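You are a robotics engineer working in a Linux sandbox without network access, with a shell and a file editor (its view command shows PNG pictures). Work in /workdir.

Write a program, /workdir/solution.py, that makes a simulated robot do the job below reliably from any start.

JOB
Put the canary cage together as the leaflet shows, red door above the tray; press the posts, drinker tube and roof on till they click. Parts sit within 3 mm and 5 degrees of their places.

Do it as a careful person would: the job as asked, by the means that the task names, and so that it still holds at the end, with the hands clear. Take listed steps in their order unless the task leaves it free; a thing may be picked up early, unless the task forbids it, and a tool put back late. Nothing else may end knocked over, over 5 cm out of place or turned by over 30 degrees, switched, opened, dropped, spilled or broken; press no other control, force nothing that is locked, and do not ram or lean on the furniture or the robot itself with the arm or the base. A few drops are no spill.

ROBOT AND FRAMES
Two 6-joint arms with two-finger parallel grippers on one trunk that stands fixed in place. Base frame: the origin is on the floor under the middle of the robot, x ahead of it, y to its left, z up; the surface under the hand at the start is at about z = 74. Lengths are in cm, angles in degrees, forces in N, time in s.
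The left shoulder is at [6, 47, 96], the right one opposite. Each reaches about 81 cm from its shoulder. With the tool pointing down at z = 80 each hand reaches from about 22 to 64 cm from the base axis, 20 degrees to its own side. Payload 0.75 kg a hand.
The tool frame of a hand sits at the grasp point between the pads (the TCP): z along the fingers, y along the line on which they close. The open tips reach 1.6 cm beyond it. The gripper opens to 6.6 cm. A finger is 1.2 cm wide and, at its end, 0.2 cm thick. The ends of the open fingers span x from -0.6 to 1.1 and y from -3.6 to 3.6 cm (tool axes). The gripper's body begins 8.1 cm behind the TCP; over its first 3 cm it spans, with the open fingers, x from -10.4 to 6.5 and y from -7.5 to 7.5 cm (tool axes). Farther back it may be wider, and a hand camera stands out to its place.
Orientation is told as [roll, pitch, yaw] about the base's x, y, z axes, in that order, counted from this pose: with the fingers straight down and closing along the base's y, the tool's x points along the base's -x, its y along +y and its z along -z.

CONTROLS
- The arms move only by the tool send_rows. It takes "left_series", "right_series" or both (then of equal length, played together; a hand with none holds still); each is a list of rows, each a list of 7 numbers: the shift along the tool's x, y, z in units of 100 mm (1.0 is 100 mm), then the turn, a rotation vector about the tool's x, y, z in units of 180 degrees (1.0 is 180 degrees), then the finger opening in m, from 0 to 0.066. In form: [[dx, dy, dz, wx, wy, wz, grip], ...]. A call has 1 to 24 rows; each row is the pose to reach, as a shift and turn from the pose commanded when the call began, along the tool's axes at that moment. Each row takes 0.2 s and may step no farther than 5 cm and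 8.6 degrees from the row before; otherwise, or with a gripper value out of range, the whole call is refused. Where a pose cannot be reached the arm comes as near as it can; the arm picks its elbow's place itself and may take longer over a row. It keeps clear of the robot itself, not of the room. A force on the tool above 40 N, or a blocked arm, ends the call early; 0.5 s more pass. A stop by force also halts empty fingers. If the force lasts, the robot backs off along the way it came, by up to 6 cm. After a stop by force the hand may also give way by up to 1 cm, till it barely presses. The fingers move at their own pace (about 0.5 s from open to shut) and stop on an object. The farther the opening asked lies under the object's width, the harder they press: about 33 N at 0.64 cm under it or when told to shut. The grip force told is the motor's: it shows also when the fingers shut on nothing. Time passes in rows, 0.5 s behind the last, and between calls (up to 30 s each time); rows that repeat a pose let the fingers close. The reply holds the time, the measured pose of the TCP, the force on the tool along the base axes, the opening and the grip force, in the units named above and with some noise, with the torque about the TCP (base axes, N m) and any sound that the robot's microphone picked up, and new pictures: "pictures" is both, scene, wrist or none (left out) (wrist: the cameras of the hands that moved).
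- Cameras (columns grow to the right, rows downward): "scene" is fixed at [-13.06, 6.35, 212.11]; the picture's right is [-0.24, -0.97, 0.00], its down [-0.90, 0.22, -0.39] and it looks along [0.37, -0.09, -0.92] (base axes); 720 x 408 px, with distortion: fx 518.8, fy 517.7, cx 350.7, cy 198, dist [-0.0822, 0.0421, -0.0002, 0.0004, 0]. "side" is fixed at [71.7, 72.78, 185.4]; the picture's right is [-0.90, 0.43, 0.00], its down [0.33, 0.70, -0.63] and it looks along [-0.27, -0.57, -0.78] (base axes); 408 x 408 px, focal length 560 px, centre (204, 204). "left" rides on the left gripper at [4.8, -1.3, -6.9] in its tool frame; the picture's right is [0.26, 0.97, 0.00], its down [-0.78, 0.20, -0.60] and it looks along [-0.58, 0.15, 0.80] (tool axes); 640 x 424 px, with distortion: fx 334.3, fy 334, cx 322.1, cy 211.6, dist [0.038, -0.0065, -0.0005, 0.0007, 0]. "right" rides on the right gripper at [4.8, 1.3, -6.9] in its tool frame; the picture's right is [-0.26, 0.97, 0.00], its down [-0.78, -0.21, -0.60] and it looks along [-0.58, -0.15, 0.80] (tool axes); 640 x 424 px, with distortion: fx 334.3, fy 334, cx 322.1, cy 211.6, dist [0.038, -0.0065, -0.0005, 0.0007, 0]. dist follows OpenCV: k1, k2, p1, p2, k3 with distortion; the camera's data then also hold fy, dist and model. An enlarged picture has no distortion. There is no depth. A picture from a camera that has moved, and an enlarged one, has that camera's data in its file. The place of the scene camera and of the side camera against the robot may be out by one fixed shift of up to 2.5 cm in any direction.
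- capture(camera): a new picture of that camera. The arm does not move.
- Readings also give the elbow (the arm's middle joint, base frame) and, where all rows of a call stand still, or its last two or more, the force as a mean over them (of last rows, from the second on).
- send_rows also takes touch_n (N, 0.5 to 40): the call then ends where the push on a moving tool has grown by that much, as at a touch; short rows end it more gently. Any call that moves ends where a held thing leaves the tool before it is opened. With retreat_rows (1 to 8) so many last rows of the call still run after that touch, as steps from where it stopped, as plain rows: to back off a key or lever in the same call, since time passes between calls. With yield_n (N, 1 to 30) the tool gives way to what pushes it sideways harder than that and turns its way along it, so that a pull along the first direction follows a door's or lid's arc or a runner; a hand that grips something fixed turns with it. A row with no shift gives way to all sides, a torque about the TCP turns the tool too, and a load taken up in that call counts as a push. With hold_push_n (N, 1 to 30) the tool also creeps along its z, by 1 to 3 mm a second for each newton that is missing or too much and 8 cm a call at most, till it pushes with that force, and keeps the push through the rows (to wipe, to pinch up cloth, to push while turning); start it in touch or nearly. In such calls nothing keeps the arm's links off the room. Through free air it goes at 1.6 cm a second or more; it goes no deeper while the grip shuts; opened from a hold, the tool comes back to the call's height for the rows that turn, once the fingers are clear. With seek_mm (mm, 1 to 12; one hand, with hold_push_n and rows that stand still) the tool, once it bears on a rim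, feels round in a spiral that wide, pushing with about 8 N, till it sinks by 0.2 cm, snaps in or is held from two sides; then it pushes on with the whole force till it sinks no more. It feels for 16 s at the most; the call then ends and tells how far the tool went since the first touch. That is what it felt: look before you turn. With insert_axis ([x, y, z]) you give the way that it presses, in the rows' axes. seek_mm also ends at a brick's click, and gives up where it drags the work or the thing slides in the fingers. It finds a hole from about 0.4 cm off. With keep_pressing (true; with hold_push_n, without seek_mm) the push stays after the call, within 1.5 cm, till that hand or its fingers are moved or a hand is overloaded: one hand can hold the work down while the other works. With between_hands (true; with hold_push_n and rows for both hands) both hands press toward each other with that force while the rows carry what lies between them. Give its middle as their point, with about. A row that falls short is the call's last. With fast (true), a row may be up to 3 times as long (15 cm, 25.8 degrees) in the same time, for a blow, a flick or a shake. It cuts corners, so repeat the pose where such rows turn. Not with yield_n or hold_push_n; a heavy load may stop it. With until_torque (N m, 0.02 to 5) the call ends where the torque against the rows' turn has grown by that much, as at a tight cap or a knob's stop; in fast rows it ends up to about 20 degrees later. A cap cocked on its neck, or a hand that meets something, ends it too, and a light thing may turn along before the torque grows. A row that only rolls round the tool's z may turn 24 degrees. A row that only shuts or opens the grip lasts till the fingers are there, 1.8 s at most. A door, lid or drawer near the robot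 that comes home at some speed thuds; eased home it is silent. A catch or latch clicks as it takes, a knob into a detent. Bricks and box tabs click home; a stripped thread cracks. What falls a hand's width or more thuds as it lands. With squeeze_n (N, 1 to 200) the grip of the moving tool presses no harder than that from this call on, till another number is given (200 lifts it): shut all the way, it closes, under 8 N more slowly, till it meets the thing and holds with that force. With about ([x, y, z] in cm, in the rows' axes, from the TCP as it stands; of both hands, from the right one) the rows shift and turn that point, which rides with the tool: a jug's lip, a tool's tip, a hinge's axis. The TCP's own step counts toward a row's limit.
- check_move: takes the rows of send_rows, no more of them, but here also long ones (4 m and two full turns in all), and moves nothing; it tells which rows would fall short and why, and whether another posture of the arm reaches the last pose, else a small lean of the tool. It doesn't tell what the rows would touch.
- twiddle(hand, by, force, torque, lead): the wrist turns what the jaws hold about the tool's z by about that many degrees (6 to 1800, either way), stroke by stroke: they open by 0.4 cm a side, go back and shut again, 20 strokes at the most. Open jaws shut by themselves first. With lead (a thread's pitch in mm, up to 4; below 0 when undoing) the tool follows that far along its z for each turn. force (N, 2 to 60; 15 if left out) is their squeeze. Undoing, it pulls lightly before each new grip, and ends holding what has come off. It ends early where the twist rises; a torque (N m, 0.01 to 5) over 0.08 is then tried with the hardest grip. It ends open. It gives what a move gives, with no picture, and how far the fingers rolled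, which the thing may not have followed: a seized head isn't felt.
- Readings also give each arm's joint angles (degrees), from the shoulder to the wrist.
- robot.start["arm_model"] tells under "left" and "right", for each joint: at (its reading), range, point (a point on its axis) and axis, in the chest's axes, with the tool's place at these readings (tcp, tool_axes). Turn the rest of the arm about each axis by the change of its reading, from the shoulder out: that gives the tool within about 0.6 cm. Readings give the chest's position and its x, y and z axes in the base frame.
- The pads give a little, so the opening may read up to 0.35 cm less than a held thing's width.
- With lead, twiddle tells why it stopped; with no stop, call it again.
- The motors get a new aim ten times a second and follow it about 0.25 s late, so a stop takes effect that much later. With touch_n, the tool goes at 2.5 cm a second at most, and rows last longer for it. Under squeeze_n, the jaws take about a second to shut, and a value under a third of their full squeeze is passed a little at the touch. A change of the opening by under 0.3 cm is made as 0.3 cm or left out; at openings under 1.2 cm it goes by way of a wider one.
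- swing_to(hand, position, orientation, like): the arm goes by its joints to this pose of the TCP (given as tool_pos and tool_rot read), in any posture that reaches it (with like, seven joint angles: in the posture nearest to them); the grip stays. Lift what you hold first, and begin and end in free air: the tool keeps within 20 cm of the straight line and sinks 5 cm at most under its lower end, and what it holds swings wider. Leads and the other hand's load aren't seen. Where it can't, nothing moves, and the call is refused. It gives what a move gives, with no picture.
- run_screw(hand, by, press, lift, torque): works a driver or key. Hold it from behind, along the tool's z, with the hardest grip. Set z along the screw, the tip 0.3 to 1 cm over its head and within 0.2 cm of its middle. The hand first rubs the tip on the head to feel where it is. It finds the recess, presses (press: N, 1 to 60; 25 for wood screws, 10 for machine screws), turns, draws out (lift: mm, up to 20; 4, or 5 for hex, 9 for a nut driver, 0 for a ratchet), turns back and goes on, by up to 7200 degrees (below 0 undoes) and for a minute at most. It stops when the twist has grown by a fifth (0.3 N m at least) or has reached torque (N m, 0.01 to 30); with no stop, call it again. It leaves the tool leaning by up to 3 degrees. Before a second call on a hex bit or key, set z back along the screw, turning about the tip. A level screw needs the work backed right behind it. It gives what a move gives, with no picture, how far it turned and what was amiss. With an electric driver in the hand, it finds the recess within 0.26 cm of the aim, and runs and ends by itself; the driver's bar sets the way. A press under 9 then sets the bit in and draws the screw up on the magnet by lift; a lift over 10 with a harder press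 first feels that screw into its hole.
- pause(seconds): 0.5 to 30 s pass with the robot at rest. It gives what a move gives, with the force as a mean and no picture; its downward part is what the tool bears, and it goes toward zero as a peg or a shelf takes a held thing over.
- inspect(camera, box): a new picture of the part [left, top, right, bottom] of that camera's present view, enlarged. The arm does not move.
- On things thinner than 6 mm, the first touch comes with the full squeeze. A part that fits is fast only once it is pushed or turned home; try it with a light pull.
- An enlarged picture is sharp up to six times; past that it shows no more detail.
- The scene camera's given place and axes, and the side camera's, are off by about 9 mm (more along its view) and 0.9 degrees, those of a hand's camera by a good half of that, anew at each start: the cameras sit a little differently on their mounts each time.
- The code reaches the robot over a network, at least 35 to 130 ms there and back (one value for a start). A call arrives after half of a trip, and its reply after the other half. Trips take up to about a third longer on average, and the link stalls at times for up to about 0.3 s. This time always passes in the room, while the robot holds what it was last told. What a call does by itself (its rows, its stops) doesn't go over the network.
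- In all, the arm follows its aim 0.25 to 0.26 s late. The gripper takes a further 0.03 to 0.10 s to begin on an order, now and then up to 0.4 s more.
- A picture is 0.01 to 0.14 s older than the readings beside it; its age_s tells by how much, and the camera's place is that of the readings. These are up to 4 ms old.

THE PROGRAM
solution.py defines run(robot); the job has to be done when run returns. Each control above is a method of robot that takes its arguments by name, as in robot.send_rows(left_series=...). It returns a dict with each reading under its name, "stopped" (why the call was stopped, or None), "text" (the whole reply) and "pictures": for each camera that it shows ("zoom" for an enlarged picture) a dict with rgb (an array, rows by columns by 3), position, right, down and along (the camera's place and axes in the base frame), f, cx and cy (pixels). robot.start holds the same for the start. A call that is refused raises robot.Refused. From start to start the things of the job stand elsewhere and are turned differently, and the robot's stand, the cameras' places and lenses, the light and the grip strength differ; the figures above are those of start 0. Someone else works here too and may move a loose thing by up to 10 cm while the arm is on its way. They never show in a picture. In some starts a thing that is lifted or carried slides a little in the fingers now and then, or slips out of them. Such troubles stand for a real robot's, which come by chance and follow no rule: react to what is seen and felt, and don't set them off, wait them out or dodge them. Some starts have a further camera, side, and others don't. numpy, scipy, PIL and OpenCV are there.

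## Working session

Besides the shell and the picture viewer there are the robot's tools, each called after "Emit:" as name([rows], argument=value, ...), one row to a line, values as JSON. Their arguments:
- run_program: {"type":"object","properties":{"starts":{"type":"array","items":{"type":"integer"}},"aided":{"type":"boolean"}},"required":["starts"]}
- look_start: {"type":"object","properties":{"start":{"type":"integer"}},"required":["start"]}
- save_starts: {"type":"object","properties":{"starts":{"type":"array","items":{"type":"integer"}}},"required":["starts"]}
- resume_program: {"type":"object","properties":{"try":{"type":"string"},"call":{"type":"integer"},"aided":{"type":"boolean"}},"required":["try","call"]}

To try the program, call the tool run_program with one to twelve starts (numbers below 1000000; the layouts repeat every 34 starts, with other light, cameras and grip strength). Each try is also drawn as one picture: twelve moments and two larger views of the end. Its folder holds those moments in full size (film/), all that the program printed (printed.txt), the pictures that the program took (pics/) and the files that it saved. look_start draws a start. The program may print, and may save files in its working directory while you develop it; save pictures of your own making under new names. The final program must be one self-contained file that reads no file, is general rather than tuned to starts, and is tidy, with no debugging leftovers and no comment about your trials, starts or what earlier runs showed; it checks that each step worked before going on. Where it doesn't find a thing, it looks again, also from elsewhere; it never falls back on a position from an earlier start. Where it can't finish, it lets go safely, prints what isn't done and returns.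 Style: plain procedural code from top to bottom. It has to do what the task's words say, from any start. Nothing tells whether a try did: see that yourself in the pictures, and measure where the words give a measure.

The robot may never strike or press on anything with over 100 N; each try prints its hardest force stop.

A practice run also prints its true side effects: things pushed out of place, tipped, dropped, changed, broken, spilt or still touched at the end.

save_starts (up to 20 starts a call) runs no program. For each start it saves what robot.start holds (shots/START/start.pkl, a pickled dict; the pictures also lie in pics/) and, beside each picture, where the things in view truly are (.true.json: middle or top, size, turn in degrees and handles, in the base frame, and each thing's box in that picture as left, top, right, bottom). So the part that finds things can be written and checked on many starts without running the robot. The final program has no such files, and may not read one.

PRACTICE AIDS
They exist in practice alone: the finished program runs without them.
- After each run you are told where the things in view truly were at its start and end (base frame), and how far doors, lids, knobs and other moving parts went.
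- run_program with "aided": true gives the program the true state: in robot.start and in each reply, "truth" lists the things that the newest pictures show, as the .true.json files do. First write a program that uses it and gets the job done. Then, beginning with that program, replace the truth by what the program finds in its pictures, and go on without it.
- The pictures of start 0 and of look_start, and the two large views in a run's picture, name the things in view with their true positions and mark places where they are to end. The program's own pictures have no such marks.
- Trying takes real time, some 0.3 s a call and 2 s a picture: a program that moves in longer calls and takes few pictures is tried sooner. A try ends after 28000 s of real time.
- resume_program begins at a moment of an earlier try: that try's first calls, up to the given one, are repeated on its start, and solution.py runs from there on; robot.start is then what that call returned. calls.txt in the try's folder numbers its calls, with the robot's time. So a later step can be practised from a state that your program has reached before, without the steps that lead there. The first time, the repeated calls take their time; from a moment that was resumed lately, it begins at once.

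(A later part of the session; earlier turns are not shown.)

```bash
cd /workdir/dev; cat src/f_motion.py src/g_look.py
```

```text
# ---------------------------------------------------------------- moving an arm

SAG = np.array([0, 0.026, 0.022, 0.055, 0.03, 0])
STICK = np.array([0.28, 0.1, 0.35, 0.15, 0.15, 0.22])


def lags(hand, read):
    """How far past their angles the joints are aimed to bear the arm's weight, and their dead bands (degrees)."""
    links = link_poses(hand, read)
    twists = np.degrees(joint_twists(links))
    lever = -(twists[:3] - skew(apply(links[5], (0, 0, -10))) @ twists[3:])[2]
    band = STICK + arms[hand]["stick"] + np.abs(lever) * [0, 0.012, 0, 0, 0, 0]
    return arms[hand]["trim"] - SAG * lever, np.maximum(band, 0.05)


def send(hand, poses, **options):
    """Sends the tool's aim through these poses. False if the arm was stopped or fell short."""
    arm, poses = arms[hand], list(poses)
    while poses:
        back, rows, last = inv(arm["aim"]), [], np.zeros(6)
        while poses and len(rows) < 24:
            row = untwist(back @ poses[0])
            over = max(norm(row[:3] - last[:3]) / 4.9, np.degrees(norm(row[3:] - last[3:])) / 8.4)
            if rows and (norm(row[3:]) > 2.6 or over > 1 and norm(row[3:]) > 1):
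                break
            if over > 1:
                poses.insert(0, blend(arm["aim"], poses[0], 0.5))
                continue
            arm["aim"], last = poses.pop(0), row
            rows.append([*(row[:3] / 10).tolist(), *(row[3:] / np.pi).tolist(), arm["grip"] / 100])
        reply = note(state.robot.send_rows(**{hand + "_series": rows}, **options))
        if reply["stopped"] or "out of reach" in reply["text"]:
            log(hand, "stopped:", reply["text"].split("\n")[-2:])
            arm.update(aim=tool_at(hand, arm["read"]), adrift=True)
            return False
    return True


def take_aim(hand):
    """In free air, gives the arm an aim that is known, at about the place where it stands."""
    arm = arms[hand]
    aim = tool_at(hand, arm["read"] + lags(hand, arm["read"])[0])
    angles = Rotation.from_matrix((aim @ DOWN)[:3, :3]).as_euler("xyz", degrees=True)
    try:
        note(state.robot.swing_to(hand=hand, position=aim[:3, 3].tolist(), orientation=angles.tolist()))
        arm.update(aim=aim, adrift=False)
    except state.robot.Refused:
        arm.update(aim=tool_at(hand, arm["read"]) if arm["aim"] is None else arm["aim"], adrift=True)


def follow(hand, path, free=True, press=None, hold=0, **options):
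    """Takes the joints through true angles, one set for each row, aiming past their sag and friction.

    Moves in free air teach the sag and the friction. With press, the aim also gives way for that force (N)."""
    arm = arms[hand]
    reads = [arm["read"]] + [q - arm["offset"] - arm["flex"] for q in path]
    way, aims = np.zeros(6), []
    for k in range(1, len(reads)):
        way = np.clip((reads[min(k + 1, len(path))] - reads[max(k - 2, 0)]) / 0.06, -1, 1)
        sag, band = lags(hand, reads[k])
        aims.append(reads[k] + sag + way * band + (0 if press is None else press * k / len(path)))
    done = send(hand, [tool_at(hand, q) for q in aims + aims[-1:] * hold], **options)
    if done and free:
        sag, band = lags(hand, arm["read"])
        rest = aims[-1] - arm["read"] - sag
        slid = (arm["read"] - reads[0]) * way > 0.1
        miss = np.clip(rest - np.where(slid, way * band, np.clip(rest, -band, band)), -0.8, 0.8)
        arm["trim"] = np.clip(arm["trim"] + 0.45 * miss, -1.2, 1.2)
        arm["stick"] = np.clip(arm["stick"] + 0.1 * miss * way * slid, -0.15, 0.4)
    return done


def line_to(hand, goal, pace=1.5, start=None):
    """True joint angles along a straight line of the tool, pace cm apart. None if a part is out of reach."""
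    start = pose_of(hand) if start is None else start
    length, angle = gap(start, goal)
    count = int(max(length / pace, angle / (2.5 * pace))) + 1
    path = solve_joints(hand, np.array([blend(start, goal, k / count) for k in range(count + 1)]))
    return list(path[1:]) if np.abs(np.diff(path, axis=0)).max() < 25 else None


def slide(hand, goal, pace=1.5, **options):
    path = line_to(hand, goal, pace)
    if path is None:
        raise Trouble(f"the {hand} arm can't follow the line")
    return follow(hand, path, **options)


def miss_at(hand, goal, points):
    """How far points of the tool (in its axes) lie from where they are with the tool at goal."""
    return apply(pose_of(hand), points) - apply(goal, points)


def settle(hand, goal, tolerance=0.1, points=((0, 0, 0),), weights=(1, 1, 1), tries=5):
    """Corrects the tool in free air till it reads close to goal."""
    for _ in range(tries):
        if norm(miss_at(hand, goal, points) * weights, axis=1).max() < tolerance:
            return True
        slide(hand, goal, 1.0)
    return False


def set_grip(hand, width, rows=3, **options):
    arms[hand]["grip"] = float(np.clip(width, 0, 6.6))
    send(hand, [arms[hand]["aim"]] * rows, **options)


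# ---------------------------------------------------------------- keeping clear

def holder_of(name):
    while name in things:
        name = things[name]["parent"]
    return name


def room_for(hand, without=(), alone=False):
    """Points on everything that is in an arm's way."""
    clouds = [apply(pose_of(name), thing["shape"]["cloud"]) for name, thing in things.items()
              if thing["shape"] and name not in without and (hand is None or holder_of(name) != hand)]
    clouds += [state.clutter, np.linspace((DECK_EDGE, -70, DECK), (DECK_EDGE, 70, DECK), 100)]
    if not alone:
        clouds += [apply(pose, shape["cloud"]) for shape, pose in arm_bodies(OTHER[hand])]
    points = np.vstack(clouds)
    return {"points": points, "tree": cKDTree(points)}


def floor_gap(points):
    """How far points stay over the table, and over the robot's own deck."""
    over_deck = np.maximum(points[:, 0] - DECK_EDGE, points[:, 2] - DECK)
    return min(points[:, 2].min() - TABLE, over_deck.min())


def clearance(hand, q, room, width=None, load=None, fingers=True):
    """The least gap (cm, up to 4) between the arm at true angles q, or its load of points, and the room."""
    least, bodies = 4.0, arm_bodies(hand, q, width)
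    for shape, pose in bodies:
        local = apply(inv(pose), room["points"])
        near = local[((local > shape["corners"].min(0) - 4) & (local < shape["corners"].max(0) + 4)).all(1)]
        first = 0 if fingers or shape is LIMB else len(shape["solids"]) - 1
        if len(near):
            least = min(least, outside(shape, near)[first:].min())
        least = min(least, floor_gap(apply(pose, shape["corners"][16 if first else 0:])))
    if load is not None:
        points = apply(bodies[0][1], load)
        least = min(least, floor_gap(points), room["tree"].query(points, distance_upper_bound=5)[0].min() - 0.4)
    return least


def load_of(hand):
    """Points, in the tool's axes, on all that a hand carries."""
    clouds = [apply(inv(pose_of(hand)) @ pose_of(name), thing["shape"]["cloud"]) for name, thing in things.items()
              if thing["shape"] and holder_of(name) == hand]
    return np.vstack(clouds) if clouds else None


def sweep(hand, a, b):
    """How far (cm) the hand's farthest parts travel between two sets of joint angles, and how far it turns."""
    poses = [tool_at(hand, a + (b - a) * part) for part in np.linspace(0, 1, 7)]
    steps = np.array([gap(p, q) for p, q in zip(poses, poses[1:])]).max(0) * 6
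    return steps[0], steps[1]


def leg_is_clear(hand, a, b, room, load, ends):
    """Whether the arm keeps its distance from a to b; near the path's two ends it may be as close as it is there."""
    length, angle = sweep(hand, a, b)
    count = int((length + 0.25 * angle) / 2.5) + 2
    for k in sorted(range(count + 1), key=lambda k: abs(k - count / 2)):
        q = a + (b - a) * k / count
        need = min([2.5] + [room_there + 0.12 * np.abs(q - end).max() for end, room_there in ends]) - 0.3
        if clearance(hand, q, room, load=load) < need:
            return False
    return True


def raised(q, lift):
    return np.clip(q + lift * np.array([0, -1, 0.25, 0, 0.75, 0]), LOWEST, HIGHEST)


def find_path(hand, goal, room):
    start, load = joints_now(hand), load_of(hand)
    ends = [(q, clearance(hand, q, room, load=load)) for q in (start, goal)]
    if ends[1][1] < 0.2:
        return None
    if leg_is_clear(hand, start, goal, room, load, ends):
        return [goal]
    stops = []
    for end in (start, goal):
        options = [raised(end, lift) for lift in (0, 8, 16, 28, 42, 60)]
        options += [np.clip(end + state.random.normal(size=6) * [15, 12, 15, 20, 20, 20] - [0, 15, 0, 0, 0, 0],
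                            LOWEST, HIGHEST) for _ in range(6)]
        stops.append([(k, q) for k, q in enumerate(options) if leg_is_clear(hand, end, q, room, load, ends)])
    for (i, a), (j, b) in sorted(itertools.product(*stops), key=lambda pair: pair[0][0] + pair[1][0]):
        if (i or j) and leg_is_clear(hand, a, b, room, load, ends):
            return [q for q, lifted in ((a, i), (b, j)) if lifted] + [goal]
    return None


def run_path(hand, path):
    if arms[hand].get("adrift", True):
        take_aim(hand)
    rows, a = [], joints_now(hand)
    for b in path:
        length, angle = sweep(hand, a, b)
        count = int(max(length / 4.4, angle / 7.6)) + 1
        speeds = np.ones(count) if count < 3 else np.r_[0.5, np.ones(count - 1), 0.5]
        rows += [a + (b - a) * part for part in np.cumsum(speeds) / speeds.sum()]
        a = b
    if not follow(hand, rows):
        raise Trouble(f"the {hand} arm was stopped on its way")


def rest_angles(hand, inward=25):
    return np.array([-inward if hand == "left" else inward, -55, 125, 0, 95, 0.0])


def park(hand, inward=25):
    goal = rest_angles(hand, inward)
    if np.abs(joints_now(hand) - goal).max() > 8:
        path = find_path(hand, goal, room_for(hand))
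        run_path(hand, path or [raised(joints_now(hand), 25), goal])


def travel(hand, goal):
    """Takes the arm to true joint angles by a clear way; the other arm makes room if it has to."""
    path = find_path(hand, goal, room_for(hand))
    if path is None and arms[OTHER[hand]]["holds"] is None:
        park(OTHER[hand])
        path = find_path(hand, goal, room_for(hand))
    if path is None:
        raise Trouble(f"no clear way for the {hand} arm")
    run_path(hand, path)


# ---------------------------------------------------------------- looking

ALIKE = {"base": [turn("z", 180)], "tube": [shift(z=6.12) @ turn("x", 180)]}


def bodies_from(eye, without=()):
    """Everything that can hide something, with its pose in the axes of a camera at eye."""
    bodies = [(thing["shape"], pose_of(name)) for name, thing in things.items() if thing["shape"] and name not in without]
    bodies += [(DECK_SHAPE, np.eye(4)), *arm_bodies("left"), *arm_bodies("right")]
    back = inv(eye)
    return [(shape, back @ pose) for shape, pose in bodies]


def zoom_box(camera, eye, focus, radius):
    """The part of a camera's view that shows a ball round focus, and about the lens of its enlarged picture."""
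    lens, spot = state.lens[camera], apply(inv(eye), focus)
    middle = project(lens, spot)
    if spot[2] < 3 or (middle < 0).any() or (middle > lens["size"]).any():
        return None, None
    zoom = np.clip(lens["size"][1] * spot[2] / (2 * radius * lens["f"][1]), 1, 6)
    half = lens["size"] / zoom / 2
    corner = np.clip(middle, half, lens["size"] - half) - half
    return np.r_[corner, corner + 2 * half], {**lens, "f": lens["f"] * zoom, "c": (lens["c"] - corner) * zoom}


def take_picture(camera, focus=None, radius=None):
    part = None if focus is None else zoom_box(camera, pose_of(camera + " camera"), focus, radius)[0]
    if part is None or part[2] - part[0] > 0.9 * state.lens[camera]["size"][0]:
        reply = note(state.robot.capture(camera=camera))
    else:
        reply = note(state.robot.inspect(camera=camera, box=np.round(part).astype(int).tolist()))
    return {**prepare(next(iter(reply["pictures"].values()))), "camera": camera + " camera"}


def best_fit(pic, shape, told, cov, others):
    """The best of several fits near a told pose: (pose, information, share of the edges found)."""
    _, slope = slopes(pic, told, {"point": shape["corners"], "normal": np.full((len(shape["corners"]), 2), 0.7)})
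    reach = np.sqrt(np.median(np.sum(slope @ cov * slope, 1)))
    fits = [refine(pic, shape, told, told, cov, others, (int(np.clip(2.5 * reach, 6, 16)), 6, 4))]
    if reach > 2.5:
        for _, start in scatter_search(pic, shape, told, cov, others):
            if gap(start, fits[0][0])[0] > 0.03:
                fits.append(refine(pic, shape, start, told, cov, others))
    offs = [untwist(inv(told) @ fit[0]) for fit in fits]
    return fits[np.argmax([fit[2] - 0.004 * off @ inv(cov) @ off for fit, off in zip(fits, offs)])]


def sight(pic, name, least=0.45, start=None):
    """Fits a thing in a picture, from a start if one is given, and learns from that if enough of its edges were found."""
    eye, pose, shape = pose_of(pic["camera"]), pose_of(name), things[name]["shape"]
    slope = adjoint(inv(pose)) @ (slope_of(name) - slope_of(pic["camera"]))
    cov = slope @ state.cov @ slope.T + spread(0.002, 0.005)
    told, others = inv(eye) @ pose, bodies_from(eye, [name])
    if start is None:
        found, info, share, _ = best_fit(pic, shape, told, cov, others)
    else:
        found, info, share, _ = refine(pic, shape, inv(eye) @ start, told, cov, others)
    change = untwist(inv(told) @ found)
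    log(f"  sight {pic['camera']} {name}: share {share:.2f} d2 {change @ inv(cov) @ change:.1f}", change * [1, 1, 1, 57, 57, 57])
    show(pic, name, shape, found, others, share)
    if share < least:
        return False
    learn(slope, change, info)
    if name in ALIKE:
        weigh_sides(pic, name, found, others)
    return True


def weigh_sides(pic, name, found, others):
    """Counts what a picture says for each way round that a thing may be, and turns it to the likeliest."""
    thing, ways = things[name], [np.eye(4), *ALIKE[name]]
    fits = [refine(pic, thing["shape"], found @ way, found @ way, spread(0.04, 0.5), others, (4,)) for way in ways]
    thing["votes"] = thing["votes"] + np.array([(share - 0.45) * length for _, _, share, length in fits])
    best = int(np.argmax(thing["votes"]))
    log("   votes", name, thing["votes"] - thing["votes"].min())
    if best:
        slot, carry = thing["slot"], adjoint(inv(ways[best]))
        state.cov[slot] = carry @ state.cov[slot]
        state.cov[:, slot] = state.cov[:, slot] @ carry.T
        thing.update(pose=thing["pose"] @ ways[best], votes=np.roll(thing["votes"], -best))


def doubt(name, against, focus, weights, cov):
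    """Standard error (cm) of where a thing lies against another, near focus."""
    slope = slope_of(name) - slope_of(against)
    rows = np.vstack([np.reshape(weights, (3, 1)) * (slope[:3] - skew(point) @ slope[3:]) for point in np.atleast_2d(focus)])
    return np.sqrt(np.sum(rows @ cov * rows, 1).reshape(-1, 3).sum(1).max())


def cov_after(camera, names, focus, radius, q=None):
    """The filter's covariance as it would be after a look by a camera, whose arm may stand at other angles."""
    cov, kept = state.cov.copy(), None
    if q is not None:
        arm = arms[camera]
        kept, arm["read"] = arm["read"], q - arm["offset"] - arm["flex"]
        cov[arm["flex slot"]], cov[:, arm["flex slot"]] = 0, 0
        cov[arm["flex slot"], arm["flex slot"]] = np.diag(FLEX ** 2)
    eye = pose_of(camera + " camera")
    lens = zoom_box(camera, eye, focus, radius)[1]
    for name in names if lens else ():
        pose = pose_of(name)
        marks = edge_marks(lens, things[name]["shape"], inv(eye) @ pose, bodies_from(eye, [name]), most=90)
        if len(marks["own"]) >= 20:
            flow = slopes(lens, inv(eye) @ pose, marks)[1]
            clear = np.where(marks["same"].all(1), 0.3, 0.8) * min(1.0, len(flow) / 60)
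            slope = adjoint(inv(pose)) @ (slope_of(name) - slope_of(camera + " camera"))
            info = (flow.T * mark_weights(lens, inv(eye) @ pose, marks) * clear) @ flow
            cov -= gain_of(slope, info, cov) @ (slope @ cov)
    if kept is not None:
        arms[camera]["read"] = kept
    return cov


def effort(a, b):
    """About how many seconds an arm takes between two sets of joint angles."""
    return np.abs(a - b) @ [0.03, 0.025, 0.02, 0.012, 0.015, 0.012]


def viewpoints(hand, focus, radius, room, heights=(12, 28, 45, 62, 82), count=26):
    """Joint angles from which the hand's camera sees a ball round focus over its fingers, from different sides."""
    mount = things[hand + " camera"]["pose"]
    ray = mount[:3, :3] @ [0, -0.26, 0.966]
    aside = np.cross(ray, [0, 1, 0]) / norm(np.cross(ray, [0, 1, 0]))
    back = inv(frame(np.c_[aside, np.cross(ray, aside), ray], mount[:3, 3]))
    now, found = joints_now(hand), []
    for height in heights:
        for bearing in np.arange(0, 360, 22.5 if height < 70 else 90):
            line = shift(*focus) @ turn("z", bearing) @ turn("y", 90 + height)
            options = [(joints_for(hand, line @ shift(z=-max(15, 2.6 * radius) - far) @ turn("z", roll) @ back), far)
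                       for far in (2, 8, 16) for roll in (0, 90, 180, 270)]
            options = sorted([(effort(now, q) + 0.15 * far, k, q) for k, (q, far) in enumerate(options) if q is not None])
            clear = next(((cost, q) for cost, _, q in options[:6] if clearance(hand, q, room, load=load_of(hand)) > 3), None)
            found += [clear] if clear else []
    found.sort(key=lambda option: option[0])
    return [found[int(k)] for k in np.linspace(0, len(found) - 1, min(count, len(found)))]


def measure(names, against, focus, radius, tolerance, movers=(), weights=(1, 1, 1), most=4, spots=None):
    """Looks at things near focus till the first is known well enough against a hand or another thing.

    Each look is the one that tells most for its time; the hands named as movers may go to look. Gives the names of
    the things that were seen."""
    spots = focus if spots is None else spots
    used, seen = [], set()
    for _ in range(most):
        now = doubt(names[0], against, spots, weights, state.cov)
        if now < tolerance and seen >= set(names):
            break
        options = [(0, camera, None) for camera in ("scene", *HANDS)]
        for hand in movers:
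            options += [(1 + cost, hand, q) for cost, q in viewpoints(hand, focus, radius, room_for(hand))]
        rated = []
        for cost, camera, q in options:
            place = (pose_of(camera + " camera") if q is None else tool_at(camera, q) @ things[camera + " camera"]["pose"])[:3, 3]
            if all(camera != before or norm(place - there) > 8 for before, there in used):
                after = doubt(names[0], against, spots, weights, cov_after(camera, names, focus, radius, q))
                gain = np.log(now / max(after, 0.9 * min(tolerance, now) * 0.9))
                rated.append((gain / (4 + cost), gain, len(rated), camera, q, place))
        for _, gain, _, camera, q, place in sorted(rated, reverse=True)[:4]:
            path = [] if q is None else find_path(camera, q, room_for(camera))
            if path is not None:
                break
        else:
            break
        if gain < 0.03:
            break
        if path:
            run_path(camera, path)
        used.append((camera, place))
        pic = take_picture(camera, focus, radius)
        seen |= {name for name in names[::-1] if sight(pic, name)}
    log("measure", names, "doubt %.3f" % doubt(names[0], against, spots, weights, state.cov), "seen", seen, len(used))
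    return seen
```

```bash
cd /workdir/dev; cat src/i_plan.py src/k_steps.py; cat dv.py dry.py
```

```text
# ---------------------------------------------------------------- where the parts go, and how they can be held

CLIP_SEAT, DOOR_SEAT = shift(0, 6, 4.6) @ turn("z", 180), shift(0, -6, 4.6)
SEATS = {"grille": [shift(z=2.6)], "tray": [shift(0, -2.4, 0.3)], "clip panel": [CLIP_SEAT], "door panel": [DOOR_SEAT],
         "post": [shift(x, y, 4.6) for x in (-10, 10) for y in (-6, 6)],
         "end panel": [shift(10 * s, 0, 4.6) @ turn("z", 90 * s) for s in (-1, 1)],
         "perch": [shift(x, 0, 11.6) for x in (-4.5, 4.5)], "cuttlebone": [CLIP_SEAT @ shift(0, 0.8, 8.2)],
         "foot": [DOOR_SEAT @ shift(7.05, -1.85, 2)], "tube": [DOOR_SEAT @ shift(7.05, -1.85, 5.4)],
         "feeder": [shift(11.45 * s, 0, 5.9) @ turn("z", 90 * s) for s in (-1, 1)], "roof": [shift(z=18.7)]}

# The ways by which a part may come to its seat, as poses against the seat; it is let go at the last.
PANEL_WAY = [[shift(z=16.2), shift(z=8), shift()]]
LEANING = shift(z=-3.5) @ turn("x", -8) @ shift(z=3.5)
WAYS = {"base": [[shift(z=2.5), shift()]], "grille": [[shift(z=4), shift()]], "post": [[shift(z=3.2), shift()]], "roof": [[shift(z=3), shift()]],
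        "tray": [[shift(0, -14, 2), shift(0, -13.2, 0.1), shift(y=-6), shift(y=-0.3)]],
        "clip panel": PANEL_WAY, "door panel": PANEL_WAY, "end panel": PANEL_WAY,
        "perch": [[shift(z=9.5) @ turn("z", a), shift(z=3.5) @ turn("z", a), shift(z=2.5), shift(z=0.4)] for a in (-32, 32)],
        "cuttlebone": [[shift(0, 2.5, 10.5) @ LEANING, shift(0, 1, 3.5) @ LEANING, shift(z=3) @ LEANING, shift(z=0.9) @ LEANING]],
        "foot": [[shift(0, -3.5, 1.5), shift(z=1.5), shift()]], "feeder": [[shift(0, -2.3, 1.7), shift(z=1.7), shift()]],
        "tube": [[shift(0, -0.8, 3), shift(z=1.5), shift()]]}
TIGHT = 0.12


def twins_of(kind):
    """The turns that leave a part as it is."""
    if kind == "perch":
        return [turn("z", flip) @ turn("y", roll) for flip in (0, 180) for roll in range(-40, 41, 10)]
    step = {"post": 90, "tube": 15, "grille": 180, "roof": 180, "end panel": 180, "cuttlebone": 180}.get(kind, 360)
    return [turn("z", angle) for angle in range(0, 360, step)]


def pinches(point, yaw, width, most, cost=0.0, pose=np.eye(4), backs=(0.3, 0.9)):
    """Grasps on a point that close along the y axis turned by yaw, from above or tilted by up to most degrees."""
    return [(pose @ shift(*point) @ turn("z", yaw) @ DOWN @ turn("y", tilt) @ turn("z", flip) @ shift(-0.15, 0, -back),
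             width, cost + 0.5 * back + 0.004 * abs(tilt))
            for tilt in range(-most, most + 1, 15) for flip in (0, 180) for back in backs]


def all_pinches(kind):
    if kind == "base":
        return sum([pinches((x, 6.3 * s, 3.7), 0, 2.2, 60, 0.1 * abs(x)) for s in (-1, 1) for x in (-5, 0, 5)]
                   + [pinches((10.2 * s, 0, 3.7), 90, 2.4, 60, 0.5) for s in (-1, 1)], [])
    if kind == "tray":
        return pinches((0, -6.45, 1), 90, 2.4, 75) + sum([pinches((8.15 * s, 0.5, 0.9), 90, 0.3, 45, 1) for s in (-1, 1)], [])
    if kind == "post":
        return sum([pinches((0, 0, z), yaw, 1.8, 105, 0.05 * z, backs=(0.2,)) for z in (4, 7, 10, 12.8) for yaw in (0, 90)], [])
    if "panel" in kind:
        half = 5.5 if kind == "end panel" else 9.5
        return sum([pinches((x, 0, 13.3), 0, 0.4, 75, 0.35 * abs(x), backs=(0.1,)) for x in np.linspace(2.5 - half, half - 2.5, 5)], [])
    if kind == "perch":
        return sum([pinches((0, y, 0), 90, 1.2, 60, 0.3 * abs(y), turn("y", roll)) for y in (-2, 0, 2) for roll in range(-30, 31, 15)], [])
    if kind == "cuttlebone":
        return sum([pinches((0, 0, z), 90, 3.1, 105, 0.2 * z) + pinches((0, 0, z), 0, 1, 105, 0.2 * z) for z in (0.5, 1.8)], [])
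    if kind == "foot":
        return sum([pinches((0, 0, 2), yaw, 3, 90, abs(yaw - 90) / 30, backs=(0.5, 1.05)) for yaw in range(0, 180, 10)], [])
    if kind == "feeder":
        return sum([pinches((0, -0.4, z), 90, 4.4, 90, 0.1 * z) for z in (2, 3)], []) + pinches((0, -1.87, 3.3), 0, 0.25, 60, 1) \
            + sum([pinches((2.07 * s, -0.4, 3.3), 90, 0.25, 45, 1.5) for s in (-1, 1)], [])
    if kind == "tube":
        return sum([pinches((0, 0, 3.6), yaw, 2.78, 120, backs=(0.5, 1.0)) for yaw in range(0, 180, 15)], [])
    return pinches((0, 0, 1.4), 90, 0.56, 75) if kind == "grille" else pinches((0, 0, 6.25), 0, 1.26, 75)


def hand_gap(pose, width, points):
    """The least gap (cm, up to 1) between points and a hand at a pose; the body is given a wider berth."""
    shape, local = hand_shape(round(width, 1)), apply(inv(pose), points)
    local = local[((local > shape["corners"].min(0) - 1.5) & (local < shape["corners"].max(0) + 1.5)).all(1)]
    return min(1.0, (outside(shape, local).min(1) - BERTH).min()) if len(local) else 1.0


@lru_cache(maxsize=None)
def grasps_of(kind):
    """Tool poses in the part's frame, with the width between the pads and a cost for each."""
    fit = [grasp for grasp in all_pinches(kind)
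           if min(hand_gap(grasp[0], grasp[1] + more, SHAPES[kind]["fine"]) for more in (0.3, 1.2)) > 0]
    return [np.array(column) for column in zip(*fit)]


def family_of(name):
    """A thing, and all that sits on it."""
    return [name] + [kin for other, thing in things.items() if thing["parent"] == name for kin in family_of(other)]


def close_room(hand, spot, name):
    """What is in the way of an arm that moves a part, with closely set points near spot. The other arm will make room."""
    without = family_of(name)
    clouds = [apply(pose_of(other), thing["shape"]["fine"]) for other, thing in things.items()
              if thing["shape"] and other not in without and norm(pose_of(other)[:3, 3] - spot) < 45]
    fine = np.vstack([*clouds, state.clutter])
    return {**room_for(hand, without, alone=True), "fine": fine[norm(fine - spot, axis=1) < 34], "known": {}}


def way_cost(hand, poses, width, room):
    """What it costs in closeness to things that the arm stands at these poses of its tool; infinite where it can't."""
    least = 1.0
    for pose in poses:
        key = round(width, 1), np.round(pose * 50).astype(int).tobytes()
        if key not in room["known"]:
            tips = apply(pose, hand_shape(round(width, 1))["corners"][:16])
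            free = min(floor_gap(tips), hand_gap(pose, width, room["fine"]))
            q = joints_for(hand, pose) if free > TIGHT else None
            room["known"][key] = -1 if q is None else min(free, clearance(hand, q, room, width, fingers=False) - 0.7)
        least = min(least, room["known"][key])
        if least <= TIGHT:
            return np.inf
    return 4 * max(0.6 - least, 0)


def way_strain(hand, poses):
    """The worst strain along poses of the tool (the last axis but two runs along the way)."""
    q = solve_joints(hand, poses)
    jump = np.abs(np.diff(q, axis=-2)).max((-1, -2))
    return np.where(jump < 70, strain(hand, q).max(-1), np.inf)


def way_off(hand, tool, width, room):
    """The best place for an open hand to come from to a grasp, or go to after it, with its cost."""
    offs = [tool @ shift(z=-4.5), shift(z=3.5) @ tool @ shift(z=-1.5), shift(z=5) @ tool]
    costs = []
    for off in offs:
        costs.append(0.7 * len(costs) + way_cost(hand, [blend(tool, off, 0.5), off], width, room)
                     + 0.3 * way_strain(hand, np.array([tool, off])))
        if costs[-1] < 1:
            break
    return min(costs), offs[int(np.argmin(costs))]


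def lift_of(name, pose):
    """Where a part goes first when it is taken up: straight up, and out from under the deck."""
    kind = kind_of(name)
    under = DECK_EDGE + 1.5 - apply(pose, SHAPES[kind]["corners"])[:, 0].min()
    if ("panel" in kind or kind == "post") and pose[2, 2] > 0.9:
        return pose @ shift(z=3.2)
    return shift(max(under, 0), 0, 2 if under > 0 else 3.5 if kind == "cuttlebone" else 2.5) @ pose


def stop_cost(hand, name, pose, grasp, width, room):
    """What it costs to take a part up, or put it down, at a pose."""
    cost = way_cost(hand, [pose @ grasp], width + 1.2, room)
    cost += cost < np.inf and way_cost(hand, [lift_of(name, pose) @ grasp], width, room)
    return cost + (cost < np.inf and way_off(hand, pose @ grasp, width + 1.2, room)[0])


def route_cost(hand, route, grasp, width, room):
    cost = way_cost(hand, [route[-1] @ grasp], width + 0.7, room)
    cost += cost < np.inf and way_cost(hand, route[:-1] @ grasp, width, room)
    return cost + (cost < np.inf and way_off(hand, route[-1] @ grasp, width + 0.7, room)[0])


def holds_on(hand, name):
    """The grasps that a hand has or can get on a part where it is, each as (cost, pose in the part's frame, width)."""
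    parent, pose = things[name]["parent"], pose_of(name)
    if parent in HANDS:
        return [(0.0, inv(things[name]["pose"]), arms[hand]["span"])] if parent == hand else []
    poses, widths, costs = grasps_of(kind_of(name))
    costs = costs + way_strain(hand, np.stack([pose @ poses, lift_of(name, pose) @ poses], 1))
    room = close_room(hand, pose[:3, 3], name)
    holds = [(costs[k] + stop_cost(hand, name, pose, poses[k], widths[k], room), poses[k], widths[k])
             for k in np.nonzero(costs < np.inf)[0]]
    return sorted([hold for hold in holds if hold[0] < np.inf], key=lambda hold: hold[0])


def routes_to(kind, seat):
    """For each way to a seat and each twin of the part, the part's poses along it."""
    return np.array([[seat @ step @ twin for step in way] for way in WAYS[kind] for twin in twins_of(kind)])


def seatings(hand, name, routes, holds, count=1):
    """The best pairs of a hold and a route (in the room's frame), each as (cost, hold, number of the route)."""
    if not holds:
        return []
    table = way_strain(hand, routes[:, None] @ np.array([hold[1] for hold in holds])[:, None]) + [hold[0] for hold in holds]
    room, found = close_room(hand, routes[0, -1, :3, 3], name), {}
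    for r, k in zip(*np.unravel_index(np.argsort(table, axis=None), table.shape)):
        bound = sorted(option[0] for option in found.values())[count - 1] if len(found) >= count else np.inf
        if table[r, k] >= bound:
            break
        cost = table[r, k] + route_cost(hand, routes[r], *holds[k][1:], room)
        if cost < found.get(k, [np.inf])[0]:
            found[k] = cost, holds[k], r
    return sorted(found.values(), key=lambda option: option[0])[:count]


def bare_spots(name, keep_free):
    """Points on the table that are clear of all things but this one, and of some more points."""
    spots = PLAN[55:126:10, 80:330:10].reshape(-1, 3)
    near = room_for(None, family_of(name), alone=True)["tree"].query(spots)[0]
    near = np.minimum(near, cKDTree(keep_free).query(spots)[0] - 4)
    size = radius_of(SHAPES[kind_of(name)])
    return spots[(near > size + 2.5) & (state.table[55:126:10, 80:330:10].ravel() > 0.7 * size + 2)]


def stops_for(name, keep_free):
    """Poses in which a part can wait for a new grasp: on the table, or in the air between the hands."""
    kind, now = kind_of(name), pose_of(name)
    if "panel" in kind or kind in ("post", "perch"):
        leans = [turn("x", a) for a in (-30, 0, 30)] + [turn("y", a) for a in (-45, 45)] + [turn("x", 90), turn("y", 90)]
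        spots, poses = [(x, y, z) for x in (28, 38) for y in (-10, 0, 10) for z in (102, 108)], leans
        poses = [pose @ shift(*-middle_of(SHAPES[kind])) for pose in poses]
    else:
        spots = bare_spots(name, keep_free)
        poses = sorted([rests_of(kind)[0] @ twin for twin in twins_of(kind)], key=lambda pose: -pose[2, :3] @ now[2, :3])[:1]
    return np.array([shift(*spot) @ turn("z", yaw) @ pose for spot in spots for yaw in range(0, 360, 20) for pose in poses]).reshape(-1, 4, 4)


@lru_cache(maxsize=4096)
def hands_apart(between, first, second):
    """Whether two hands keep apart at a pose against each other (as bytes) and these openings."""
    pose = np.frombuffer(between).reshape(4, 4)
    return hand_gap(pose, second, surface_points(hand_shape(first)["solids"], 0.8)) > 0.8


def pass_cost(stop, giver, old, taker, new, name, rooms):
    """What it costs to pass a part from one grasp to another at a stop."""
    if stop[2, 3] < TABLE + 10:
        for hand in (giver, taker):
            key = hand, *stop[:2, 3].round(-1)
            rooms[key] = rooms.get(key) or close_room(hand, np.r_[key[1:], TABLE], name)
        cost = stop_cost(giver, name, stop, *old[1:], rooms[(giver, *stop[:2, 3].round(-1))])
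        return cost + (cost < np.inf and stop_cost(taker, name, stop, *new[1:], rooms[(taker, *stop[:2, 3].round(-1))]))
    between = (inv(old[1]) @ new[1]).round(3).tobytes()
    if not hands_apart(between, round(old[2] + 1.2, 1), round(new[2] + 1.2, 1)):
        return np.inf
    poses = {giver: stop @ old[1], taker: stop @ new[1]}
    q = {hand: solve_joints(hand, pose @ shift(z=-4.5 * (hand == taker))) for hand, pose in poses.items()}
    for hand in HANDS:
        rooms[hand] = rooms.get(hand) or room_for(hand, [name], alone=True)
        limbs = np.vstack([apply(pose, shape["cloud"]) for shape, pose in arm_bodies(OTHER[hand], q[OTHER[hand]])[1:]])
        room = {**rooms[hand], "points": np.vstack([rooms[hand]["points"], limbs])}
        if not clearance(hand, q[hand], room, load=apply(inv(old[1]), SHAPES[kind_of(name)]["cloud"]) if hand == giver else None) > 2.5:
            return np.inf
    return 0.0


def plan_relay(name, holds, wanted, keep_free):
    """The best stop between one of the holds that the hands can get and one of those that are wanted."""
    stops, rooms, options = stops_for(name, keep_free), {}, []
    aloft = len(stops) and stops[0, 2, 3] > TABLE + 10

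    def table(hand, some):
        grasps = np.array([hold[1] for hold in some])
        tools = stops[:, None] @ grasps
        lowest = np.array([apply(stops[0] @ g, hand_shape(round(w + 1.2, 1))["corners"])[:, 2].min() for _, g, w in some])
        after = tools @ shift(z=-4.5) if aloft else shift(z=3) @ tools
        return way_strain(hand, np.stack([tools, after], 2)) + [hold[0] for hold in some] + np.where(lowest > TABLE + TIGHT, 0, np.inf)

    tables = [{hand: table(hand, some[hand][:24]) for hand in HANDS if some[hand] and len(stops)} for some in (holds, wanted)]
    for giver, taker in itertools.product(*tables):
        if not aloft or giver != taker:
            a, b = tables[0][giver], tables[1][taker]
            total = a[:, :, None] + b[:, None]
            if aloft:
                total += [[0 if hands_apart((inv(old[1]) @ new[1]).round(3).tobytes(), round(old[2] + 1.2, 1), round(new[2] + 1.2, 1))
                           else np.inf for new in wanted[taker][:24]] for old in holds[giver][:24]]
            for s in np.argsort(total.min((1, 2)))[:150]:
                for flat in np.argsort(total[s], axis=None)[:3]:
                    i, j = np.unravel_index(flat, total.shape[1:])
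                    options.append((total[s, i, j], s, giver, i, taker, j))
    best = [np.inf]
    for cost, s, giver, i, taker, j in sorted(options):
        if cost >= best[0] - 0.3:
            break
        cost += pass_cost(stops[s], giver, holds[giver][i], taker, wanted[taker][j], name, rooms)
        if cost < best[0]:
            best = cost, stops[s], giver, holds[giver][i], taker, wanted[taker][j]
    return best


def plan_for(name, routes, keep_free, holds=None, direct=9.0):
    """How a part gets along one of the routes: {"cost", "hand", "hold", "route"}, or by way of a stop for a new grasp."""
    holds = holds or {hand: holds_on(hand, name) for hand in HANDS}
    plans = [{"cost": cost, "hand": hand, "hold": hold, "route": r}
             for hand in HANDS for cost, hold, r in seatings(hand, name, routes, holds[hand])]
    if all(plan["cost"] > direct for plan in plans):
        every = [(cost, grasp, width) for grasp, width, cost in zip(*grasps_of(kind_of(name)))]
        wanted = {hand: [(cost, *hold[1:]) for cost, hold, _ in seatings(hand, name, routes, every, 24)] for hand in HANDS}
        relay = plan_relay(name, holds, wanted, keep_free)
        if relay[0] < np.inf:
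            plans.append({**dict(zip(("cost", "stop", "hand", "hold", "taker", "new hold"), relay)), "cost": relay[0] + 2})
    return min(plans, key=lambda plan: plan["cost"], default={"cost": np.inf})


# ---------------------------------------------------------------- where the cage is built

SMALL = ("cuttlebone", "foot", "tube", "feeder 1", "feeder 2")
FLOOR_PLAN = surface_points([box((-11.4, 11.4), (-7.4, 7.4), (0, 1), GREEN)], 1.5)
TRAY_LANE = surface_points([box((-9, 9), (-24.5, -7.4), (0, 1), GREEN)], 1.5)


def loose(names):
    return [name for name in names if name in things and things[name]["shape"] and things[name]["parent"] is None]


def distance_to(name, points):
    """How near a thing, with all that is on it, comes to points on the table (seen from above)."""
    cloud = np.vstack([apply(pose_of(kin), things[kin]["shape"]["cloud"]) for kin in family_of(name) if things[kin]["shape"]])
    return cKDTree(cloud[:, :2]).query(points[:, :2])[0].min()


def on_table(points):
    cells = np.round((points[:, :2] - PLAN[0, 0, :2]) / CELL).astype(int)
    return state.table[cells[:, 0], cells[:, 1]].min() > 0.5


def site_for_cage():
    """The pose, door towards the robot, at which both arms reach best and least has to be moved out of the way."""
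    options = []
    for x, y, yaw in itertools.product(range(32, 43, 2), range(-6, 7, 2), (-100, -90, -80)):
        pose = shift(x, y, TABLE) @ turn("z", yaw)
        floor = apply(pose, FLOOR_PLAN)
        cost = ((x - 35) / 3.5) ** 2 + ((y + 1) / 4) ** 2 + ((yaw + 90) / 15) ** 2 + 100 * (not on_table(floor))
        cost += sum(3 * max(wide - distance_to(name, floor), 0) ** 2
                    for name, wide in (("roof", 2.5), ("perch rack", 2.5), ("panel rack", 2.5), ("post rack", 3)))
        cost += sum((2.5 if name == "cuttlebone" else 0.7) * (distance_to(name, floor) < 7) for name in loose(SMALL))
        options.append((cost, len(options), pose))
    return min(options)[2]


def sites_for_tray():
    """Poses of the base, the best first, at which the grille can be laid in and the tray slid in."""
    now = pose_of("base")
    holds = {(name, hand): holds_on(hand, name) for name in loose(("tray", "grille")) for hand in HANDS}
    options = []
    grid = itertools.product(range(30, 49, 3), range(-18, 13, 3), range(120, 271, 15))
    for pose in [now] + [shift(x, y, TABLE) @ turn("z", yaw) for x, y, yaw in grid]:
        cost = 0 if pose is now else 2 + gap(now, pose)[0] / 20 + gap(now, pose)[1] / 200 + abs(wrap(yaw_of(pose) + 90)) / 200
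        floor, lane = apply(pose, FLOOR_PLAN), apply(pose, TRAY_LANE)
        if pose is not now and not on_table(floor) or lane[:, 0].min() < DECK_EDGE - 2:
            continue
        for name in loose(("tray", "grille")):
            routes = routes_to(name, pose @ SEATS[name][0])
            costs = [(way_strain(hand, routes[:, None] @ np.array([hold[1] for hold in some])[:, None]) + [hold[0] for hold in some]).min()
                     for hand in HANDS if (some := holds[name, hand][:12])]
            cost += min(costs + [9.0 if name == "grille" else 14.0])
        options.append((cost, len(options), pose))
    rated = []
    for cost, k, pose in sorted(options)[:260]:
        floor, lane = apply(pose, FLOOR_PLAN), apply(pose, TRAY_LANE)
        both = np.vstack([floor, lane])
        if all(distance_to(name, lane if pose is now else both) > 1.5 for name in ("roof", "perch rack", "panel rack", "post rack")) \
                and (pose is now or all(distance_to(name, floor) > 1.5 for name in loose(("tray", "grille")))):
            rated.append((cost + sum(2.5 * (distance_to(name, both) < 3) for name in loose(("cuttlebone",))), k, pose))
    return [pose for _, _, pose in sorted(rated)]
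"""dev helpers on top of the source parts"""
import sys,glob,pickle,json,time,os
sys.path.insert(0,'/workdir/dev')
import numpy as np
DEV=dict(n=0,truth=None,show=True,shots=[])
def log(*a): print(('%6.1f'%DEV.get('t',0)),*a)
def show(pic,name,shape,pose,others,share):
    if not DEV['show']: return
    DEV['n']+=1;os.makedirs('ov',exist_ok=True)
    im=overlay(pic,[(shape,pose)],others);cv2.putText(im,'%s %.2f t%.0f'%(name,share,DEV.get('t',0)),(3,im.shape[0]-6),0,.5,(0,0,255),1)
    cv2.imwrite('ov/%03d.jpg'%DEV['n'],im)
for _f in sorted(glob.glob('/workdir/dev/src/[a-z]_*.py')):
    exec(compile(open(_f).read(),_f,'exec'),globals())
np.set_printoptions(precision=2,suppress=True,linewidth=170)
_note=note
def note(reply):
    DEV['t']=reply.get('t',DEV.get('t',0))
    if reply.get('truth'): DEV['truth']=reply['truth']
    DEV['reply']=reply
    return _note(reply)
def overlay(pic,bodies,others=(),sc=1.0,crop=None,gain=1):
    im=np.clip(pic['rgb'][:,:,::-1]*gain,0,255).astype('u1').copy()
    if sc!=1: im=cv2.resize(im,None,fx=sc,fy=sc,interpolation=cv2.INTER_CUBIC)
    for k,(shape,pose) in enumerate(bodies):
        m=edge_marks(pic,shape,pose,list(others)+[b for j,b in enumerate(bodies) if j!=k],most=1500)
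        if not len(m['own']): continue
        px=(project(pic,apply(pose,m['point']))+.5)*sc
        for (u,v),s,c in zip(px,m['same'],m['own']):
            cv2.circle(im,(int(u),int(v)),0 if sc<1.5 else 1,(255,0,255) if s.all() else (0,255,255) if c not in(YELLOW,WHITE,WOOD) else (255,0,0),-1)
    if crop is not None: im=im[int(crop[1]*sc):int(crop[3]*sc),int(crop[0]*sc):int(crop[2]*sc)]
    return im
def sheet(ims,cols,name='/workdir/dev/o.png',labels=None):
    H=max(i.shape[0] for i in ims);W=max(i.shape[1] for i in ims)
    ims=[cv2.copyMakeBorder(i,0,H-i.shape[0],0,W-i.shape[1],0) for i in ims]
    for k,i in enumerate(ims): cv2.putText(i,str(labels[k] if labels else k),(3,14),0,0.5,(0,0,255),1)
    while len(ims)%cols: ims.append(np.zeros_like(ims[0]))
    cv2.imwrite(name,np.vstack([np.hstack(ims[r:r+cols]) for r in range(0,len(ims),cols)]))
def truth_pose(t,z=None):
    return shift(t['centre'][0],t['centre'][1],t['foot_top_z'][0] if z is None else z)@turn('z',t['yaw'])
def record(camera,focus,radius,tag):
    "a picture kept with the camera's believed pose"
    pic=take_picture(camera,focus,radius);shot=next(iter(DEV['reply']['pictures'].values()))
    DEV['shots'].append(dict(tag=tag,shot=shot,eye=pose_of(camera+' camera'),truth=DEV['truth'],tools={h:pose_of(h) for h in HANDS},widths={h:arms[h]['width'] for h in HANDS}))
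    return pic
def fit_dims(build,dims,free,views,pose,spans=(6,4,3,3),cov=None,sig=0.3,eye=(0.06,0.15)):
    """views: [pic, pose of the thing's parent in the camera, extra dims]; fits dims and one pose, and a small error for each view"""
    dims=dict(dims);d0=dict(dims);prior=pose.copy();cov=spread(.5,3) if cov is None else cov;n=len(free)
    loc=[np.eye(4) for v in views]
    for span in spans:
        cache={}
        def get(extra):
            k=tuple(sorted(extra.items()))
            if k not in cache:
                sh=build({**dims,**extra});D=[]
                for f in free:
                    a=build({**dims,**extra,f:dims[f]+0.002})
                    key=lambda s:np.c_[s['point'],s['na']*3,s['nb']*3]
                    key2=lambda s:np.c_[s['point'],s['nb']*3,s['na']*3]
                    tr=cKDTree(np.vstack([key(a),key2(a)]));dd,ii=tr.query(key(sh));ii%=len(a['point'])
                    d=(a['point'][ii]-sh['point']);d-=sh['along']*np.sum(d*sh['along'],1)[:,None];d[norm(d,axis=1)>0.02]=0
                    D.append(d/0.002)
                cache[k]=sh,D
            return cache[k]
        N=n+6+6*len(views);rows=[];shares=[]
        for i,(pic,par,ex) in enumerate(views):
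            sh,D=get(ex);P=par@pose@loc[i]
            m=edge_marks(pic,sh,P,ex.get('others',()) if 0 else pic.get('others',()),most=1000)
            if len(m['own'])<10: shares.append(0);continue
            px,J=slopes(pic,P,m);where,suit=edge_finds(pic,m,px,span)
            A=np.zeros((len(J),N));A[:,n:n+6]=J;A[:,n+6+6*i:n+12+6*i]=J
            for k,d in enumerate(D): A[:,k]=np.sum(J[:,:3]*d[m['index']],1)
            rows.append((A,where,suit,mark_weights(pic,P,m)*8));shares.append((suit*np.exp(-.5*(where/1.5)**2)).max(1).mean())
        A,where,suit,w=(np.concatenate(r) for r in zip(*rows))
        from scipy.linalg import block_diag
        W=block_diag(np.eye(n)/sig**2,inv(cov),*[inv(spread(*eye))]*len(views))
        off=np.r_[[dims[k]-d0[k] for k in free],untwist(inv(prior)@pose),np.concatenate([untwist(l) for l in loc])];x=np.zeros(N)
        for width in np.geomspace(span/2,max(1,span/4),6):
            miss=where-(A@x)[:,None];vote=suit*np.exp(-.5*(miss/width)**2);vote/=vote.sum(1,keepdims=True)+.15
            H=(A.T*w*vote.sum(1))@A+W;x+=np.linalg.solve(H,A.T@(w*(vote*miss).sum(1))-W@(off+x))
        for k,s in zip(free,x): dims[k]+=s
        pose=pose@twist(x[n:n+6]);loc=[l@twist(x[n+6+6*i:n+12+6*i]) for i,l in enumerate(loc)]
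    print(' '.join(f'{k}={dims[k]:.3f}({s:.3f})' for k,s in zip(free,np.sqrt(np.diag(inv(H))))),'shares',np.round(shares,2))
    return dims,pose,[v[1]@pose@l for v,l in zip(views,loc)]
NAMES={'cage base':'base','dirt tray':'tray','floor grille':'grille','seed feeder':'feeder','drinker foot':'foot','corner post':'post'}
def errors(truth,only=None):
    "belief against truth: bbox centres and yaw"
    out=[]
    for t in truth:
        k=NAMES.get(t['name'],t['name']);c=[n for n in things if kind_of(n)==k and things[n]['shape']]
        if only and k not in only: continue
        if not c: out.append(k+' MISSING');continue
        e={n:apply(pose_of(n),middle_of(things[n]['shape']))-t['centre'] for n in c};n=min(e,key=lambda n:norm(e[n]))
        out.append('%s %.1f,%.1f,%.1f/%.0f'%(n[:4],*e[n],wrap(yaw_of(pose_of(n))-t['yaw'],{'post':90,'grille':180,'cuttlebone':180,'perch':180,'end panel':180}.get(k,360))))
    return ' '.join(out)
def dump(f='state.pkl'):
    th={n:{**t,'shape':bool(t['shape'])} for n,t in things.items()}
    pickle.dump(dict(things=th,arms=arms,state={k:v for k,v in vars(state).items() if k!='robot'},truth=DEV['truth']),open(f,'wb'))
def restore(f,robot=None):
    D=pickle.load(open(f,'rb'));things.clear();arms.clear();arms.update(D['arms']);vars(state).update(D['state']);state.robot=robot;DEV['truth']=D['truth']
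    things.update({n:{**t,'shape':SHAPES[kind_of(n)] if t['shape'] else None} for n,t in D['things'].items()})
_take_picture=take_picture
def take_picture(camera,focus=None,radius=None):
    pic=_take_picture(camera,focus,radius)
    if DEV['show']:
        os.makedirs('st',exist_ok=True);shot=dict(next(iter(DEV['reply']['pictures'].values())))
        shot['rgb']=cv2.imencode('.jpg',shot['rgb'],[cv2.IMWRITE_JPEG_QUALITY,97,cv2.IMWRITE_JPEG_SAMPLING_FACTOR,cv2.IMWRITE_JPEG_SAMPLING_FACTOR_444])[1]
        state.shot=shot,camera;dump('st/%07.1f.pkl'%DEV['t']);del state.shot
    return pic
def replay(run,t):
    "state and picture nearest to time t"
    F=glob.glob(f'/workdir/runs/{run}*/st/*.pkl');restore(min(F,key=lambda f:abs(float(os.path.basename(f)[:-4])-t)))
    shot,camera=state.shot;DEV['show']=False
    return {**prepare({**shot,'rgb':cv2.imdecode(shot['rgb'],1)}),'camera':camera+' camera'}
"kinematic dry run of the planner"
from dv import *
import dv
class R: pass
def load(s):
    r=R();r.start=pickle.load(open(f'/workdir/shots/{s}/start.pkl','rb'));begin(r);DEV['show']=False
    tr=json.load(open(f'/workdir/shots/{s}/pics/000_scene.true.json'));tr=tr if isinstance(tr,list) else tr['things']
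    for cam in('side','left','right'):
        f=f'/workdir/shots/{s}/pics/000_{cam}.true.json'
        if os.path.exists(f):
            t2=json.load(open(f));t2=t2 if isinstance(t2,list) else t2['things']
            tr+=[t for t in t2 if not any(t['name']==u['name'] and norm(np.subtract(t['centre'],u['centre']))<.5 for u in tr)]
    return r,tr
if __name__=='__main__':
    for s in range(34):
        r,tr=load(s);n=[t['name'] for t in tr];print(s,len(n),{k:n.count(k) for k in n if k not in('cage base','dirt tray','floor grille','door panel','clip panel','end panel','perch','cuttlebone','drinker foot')})
```

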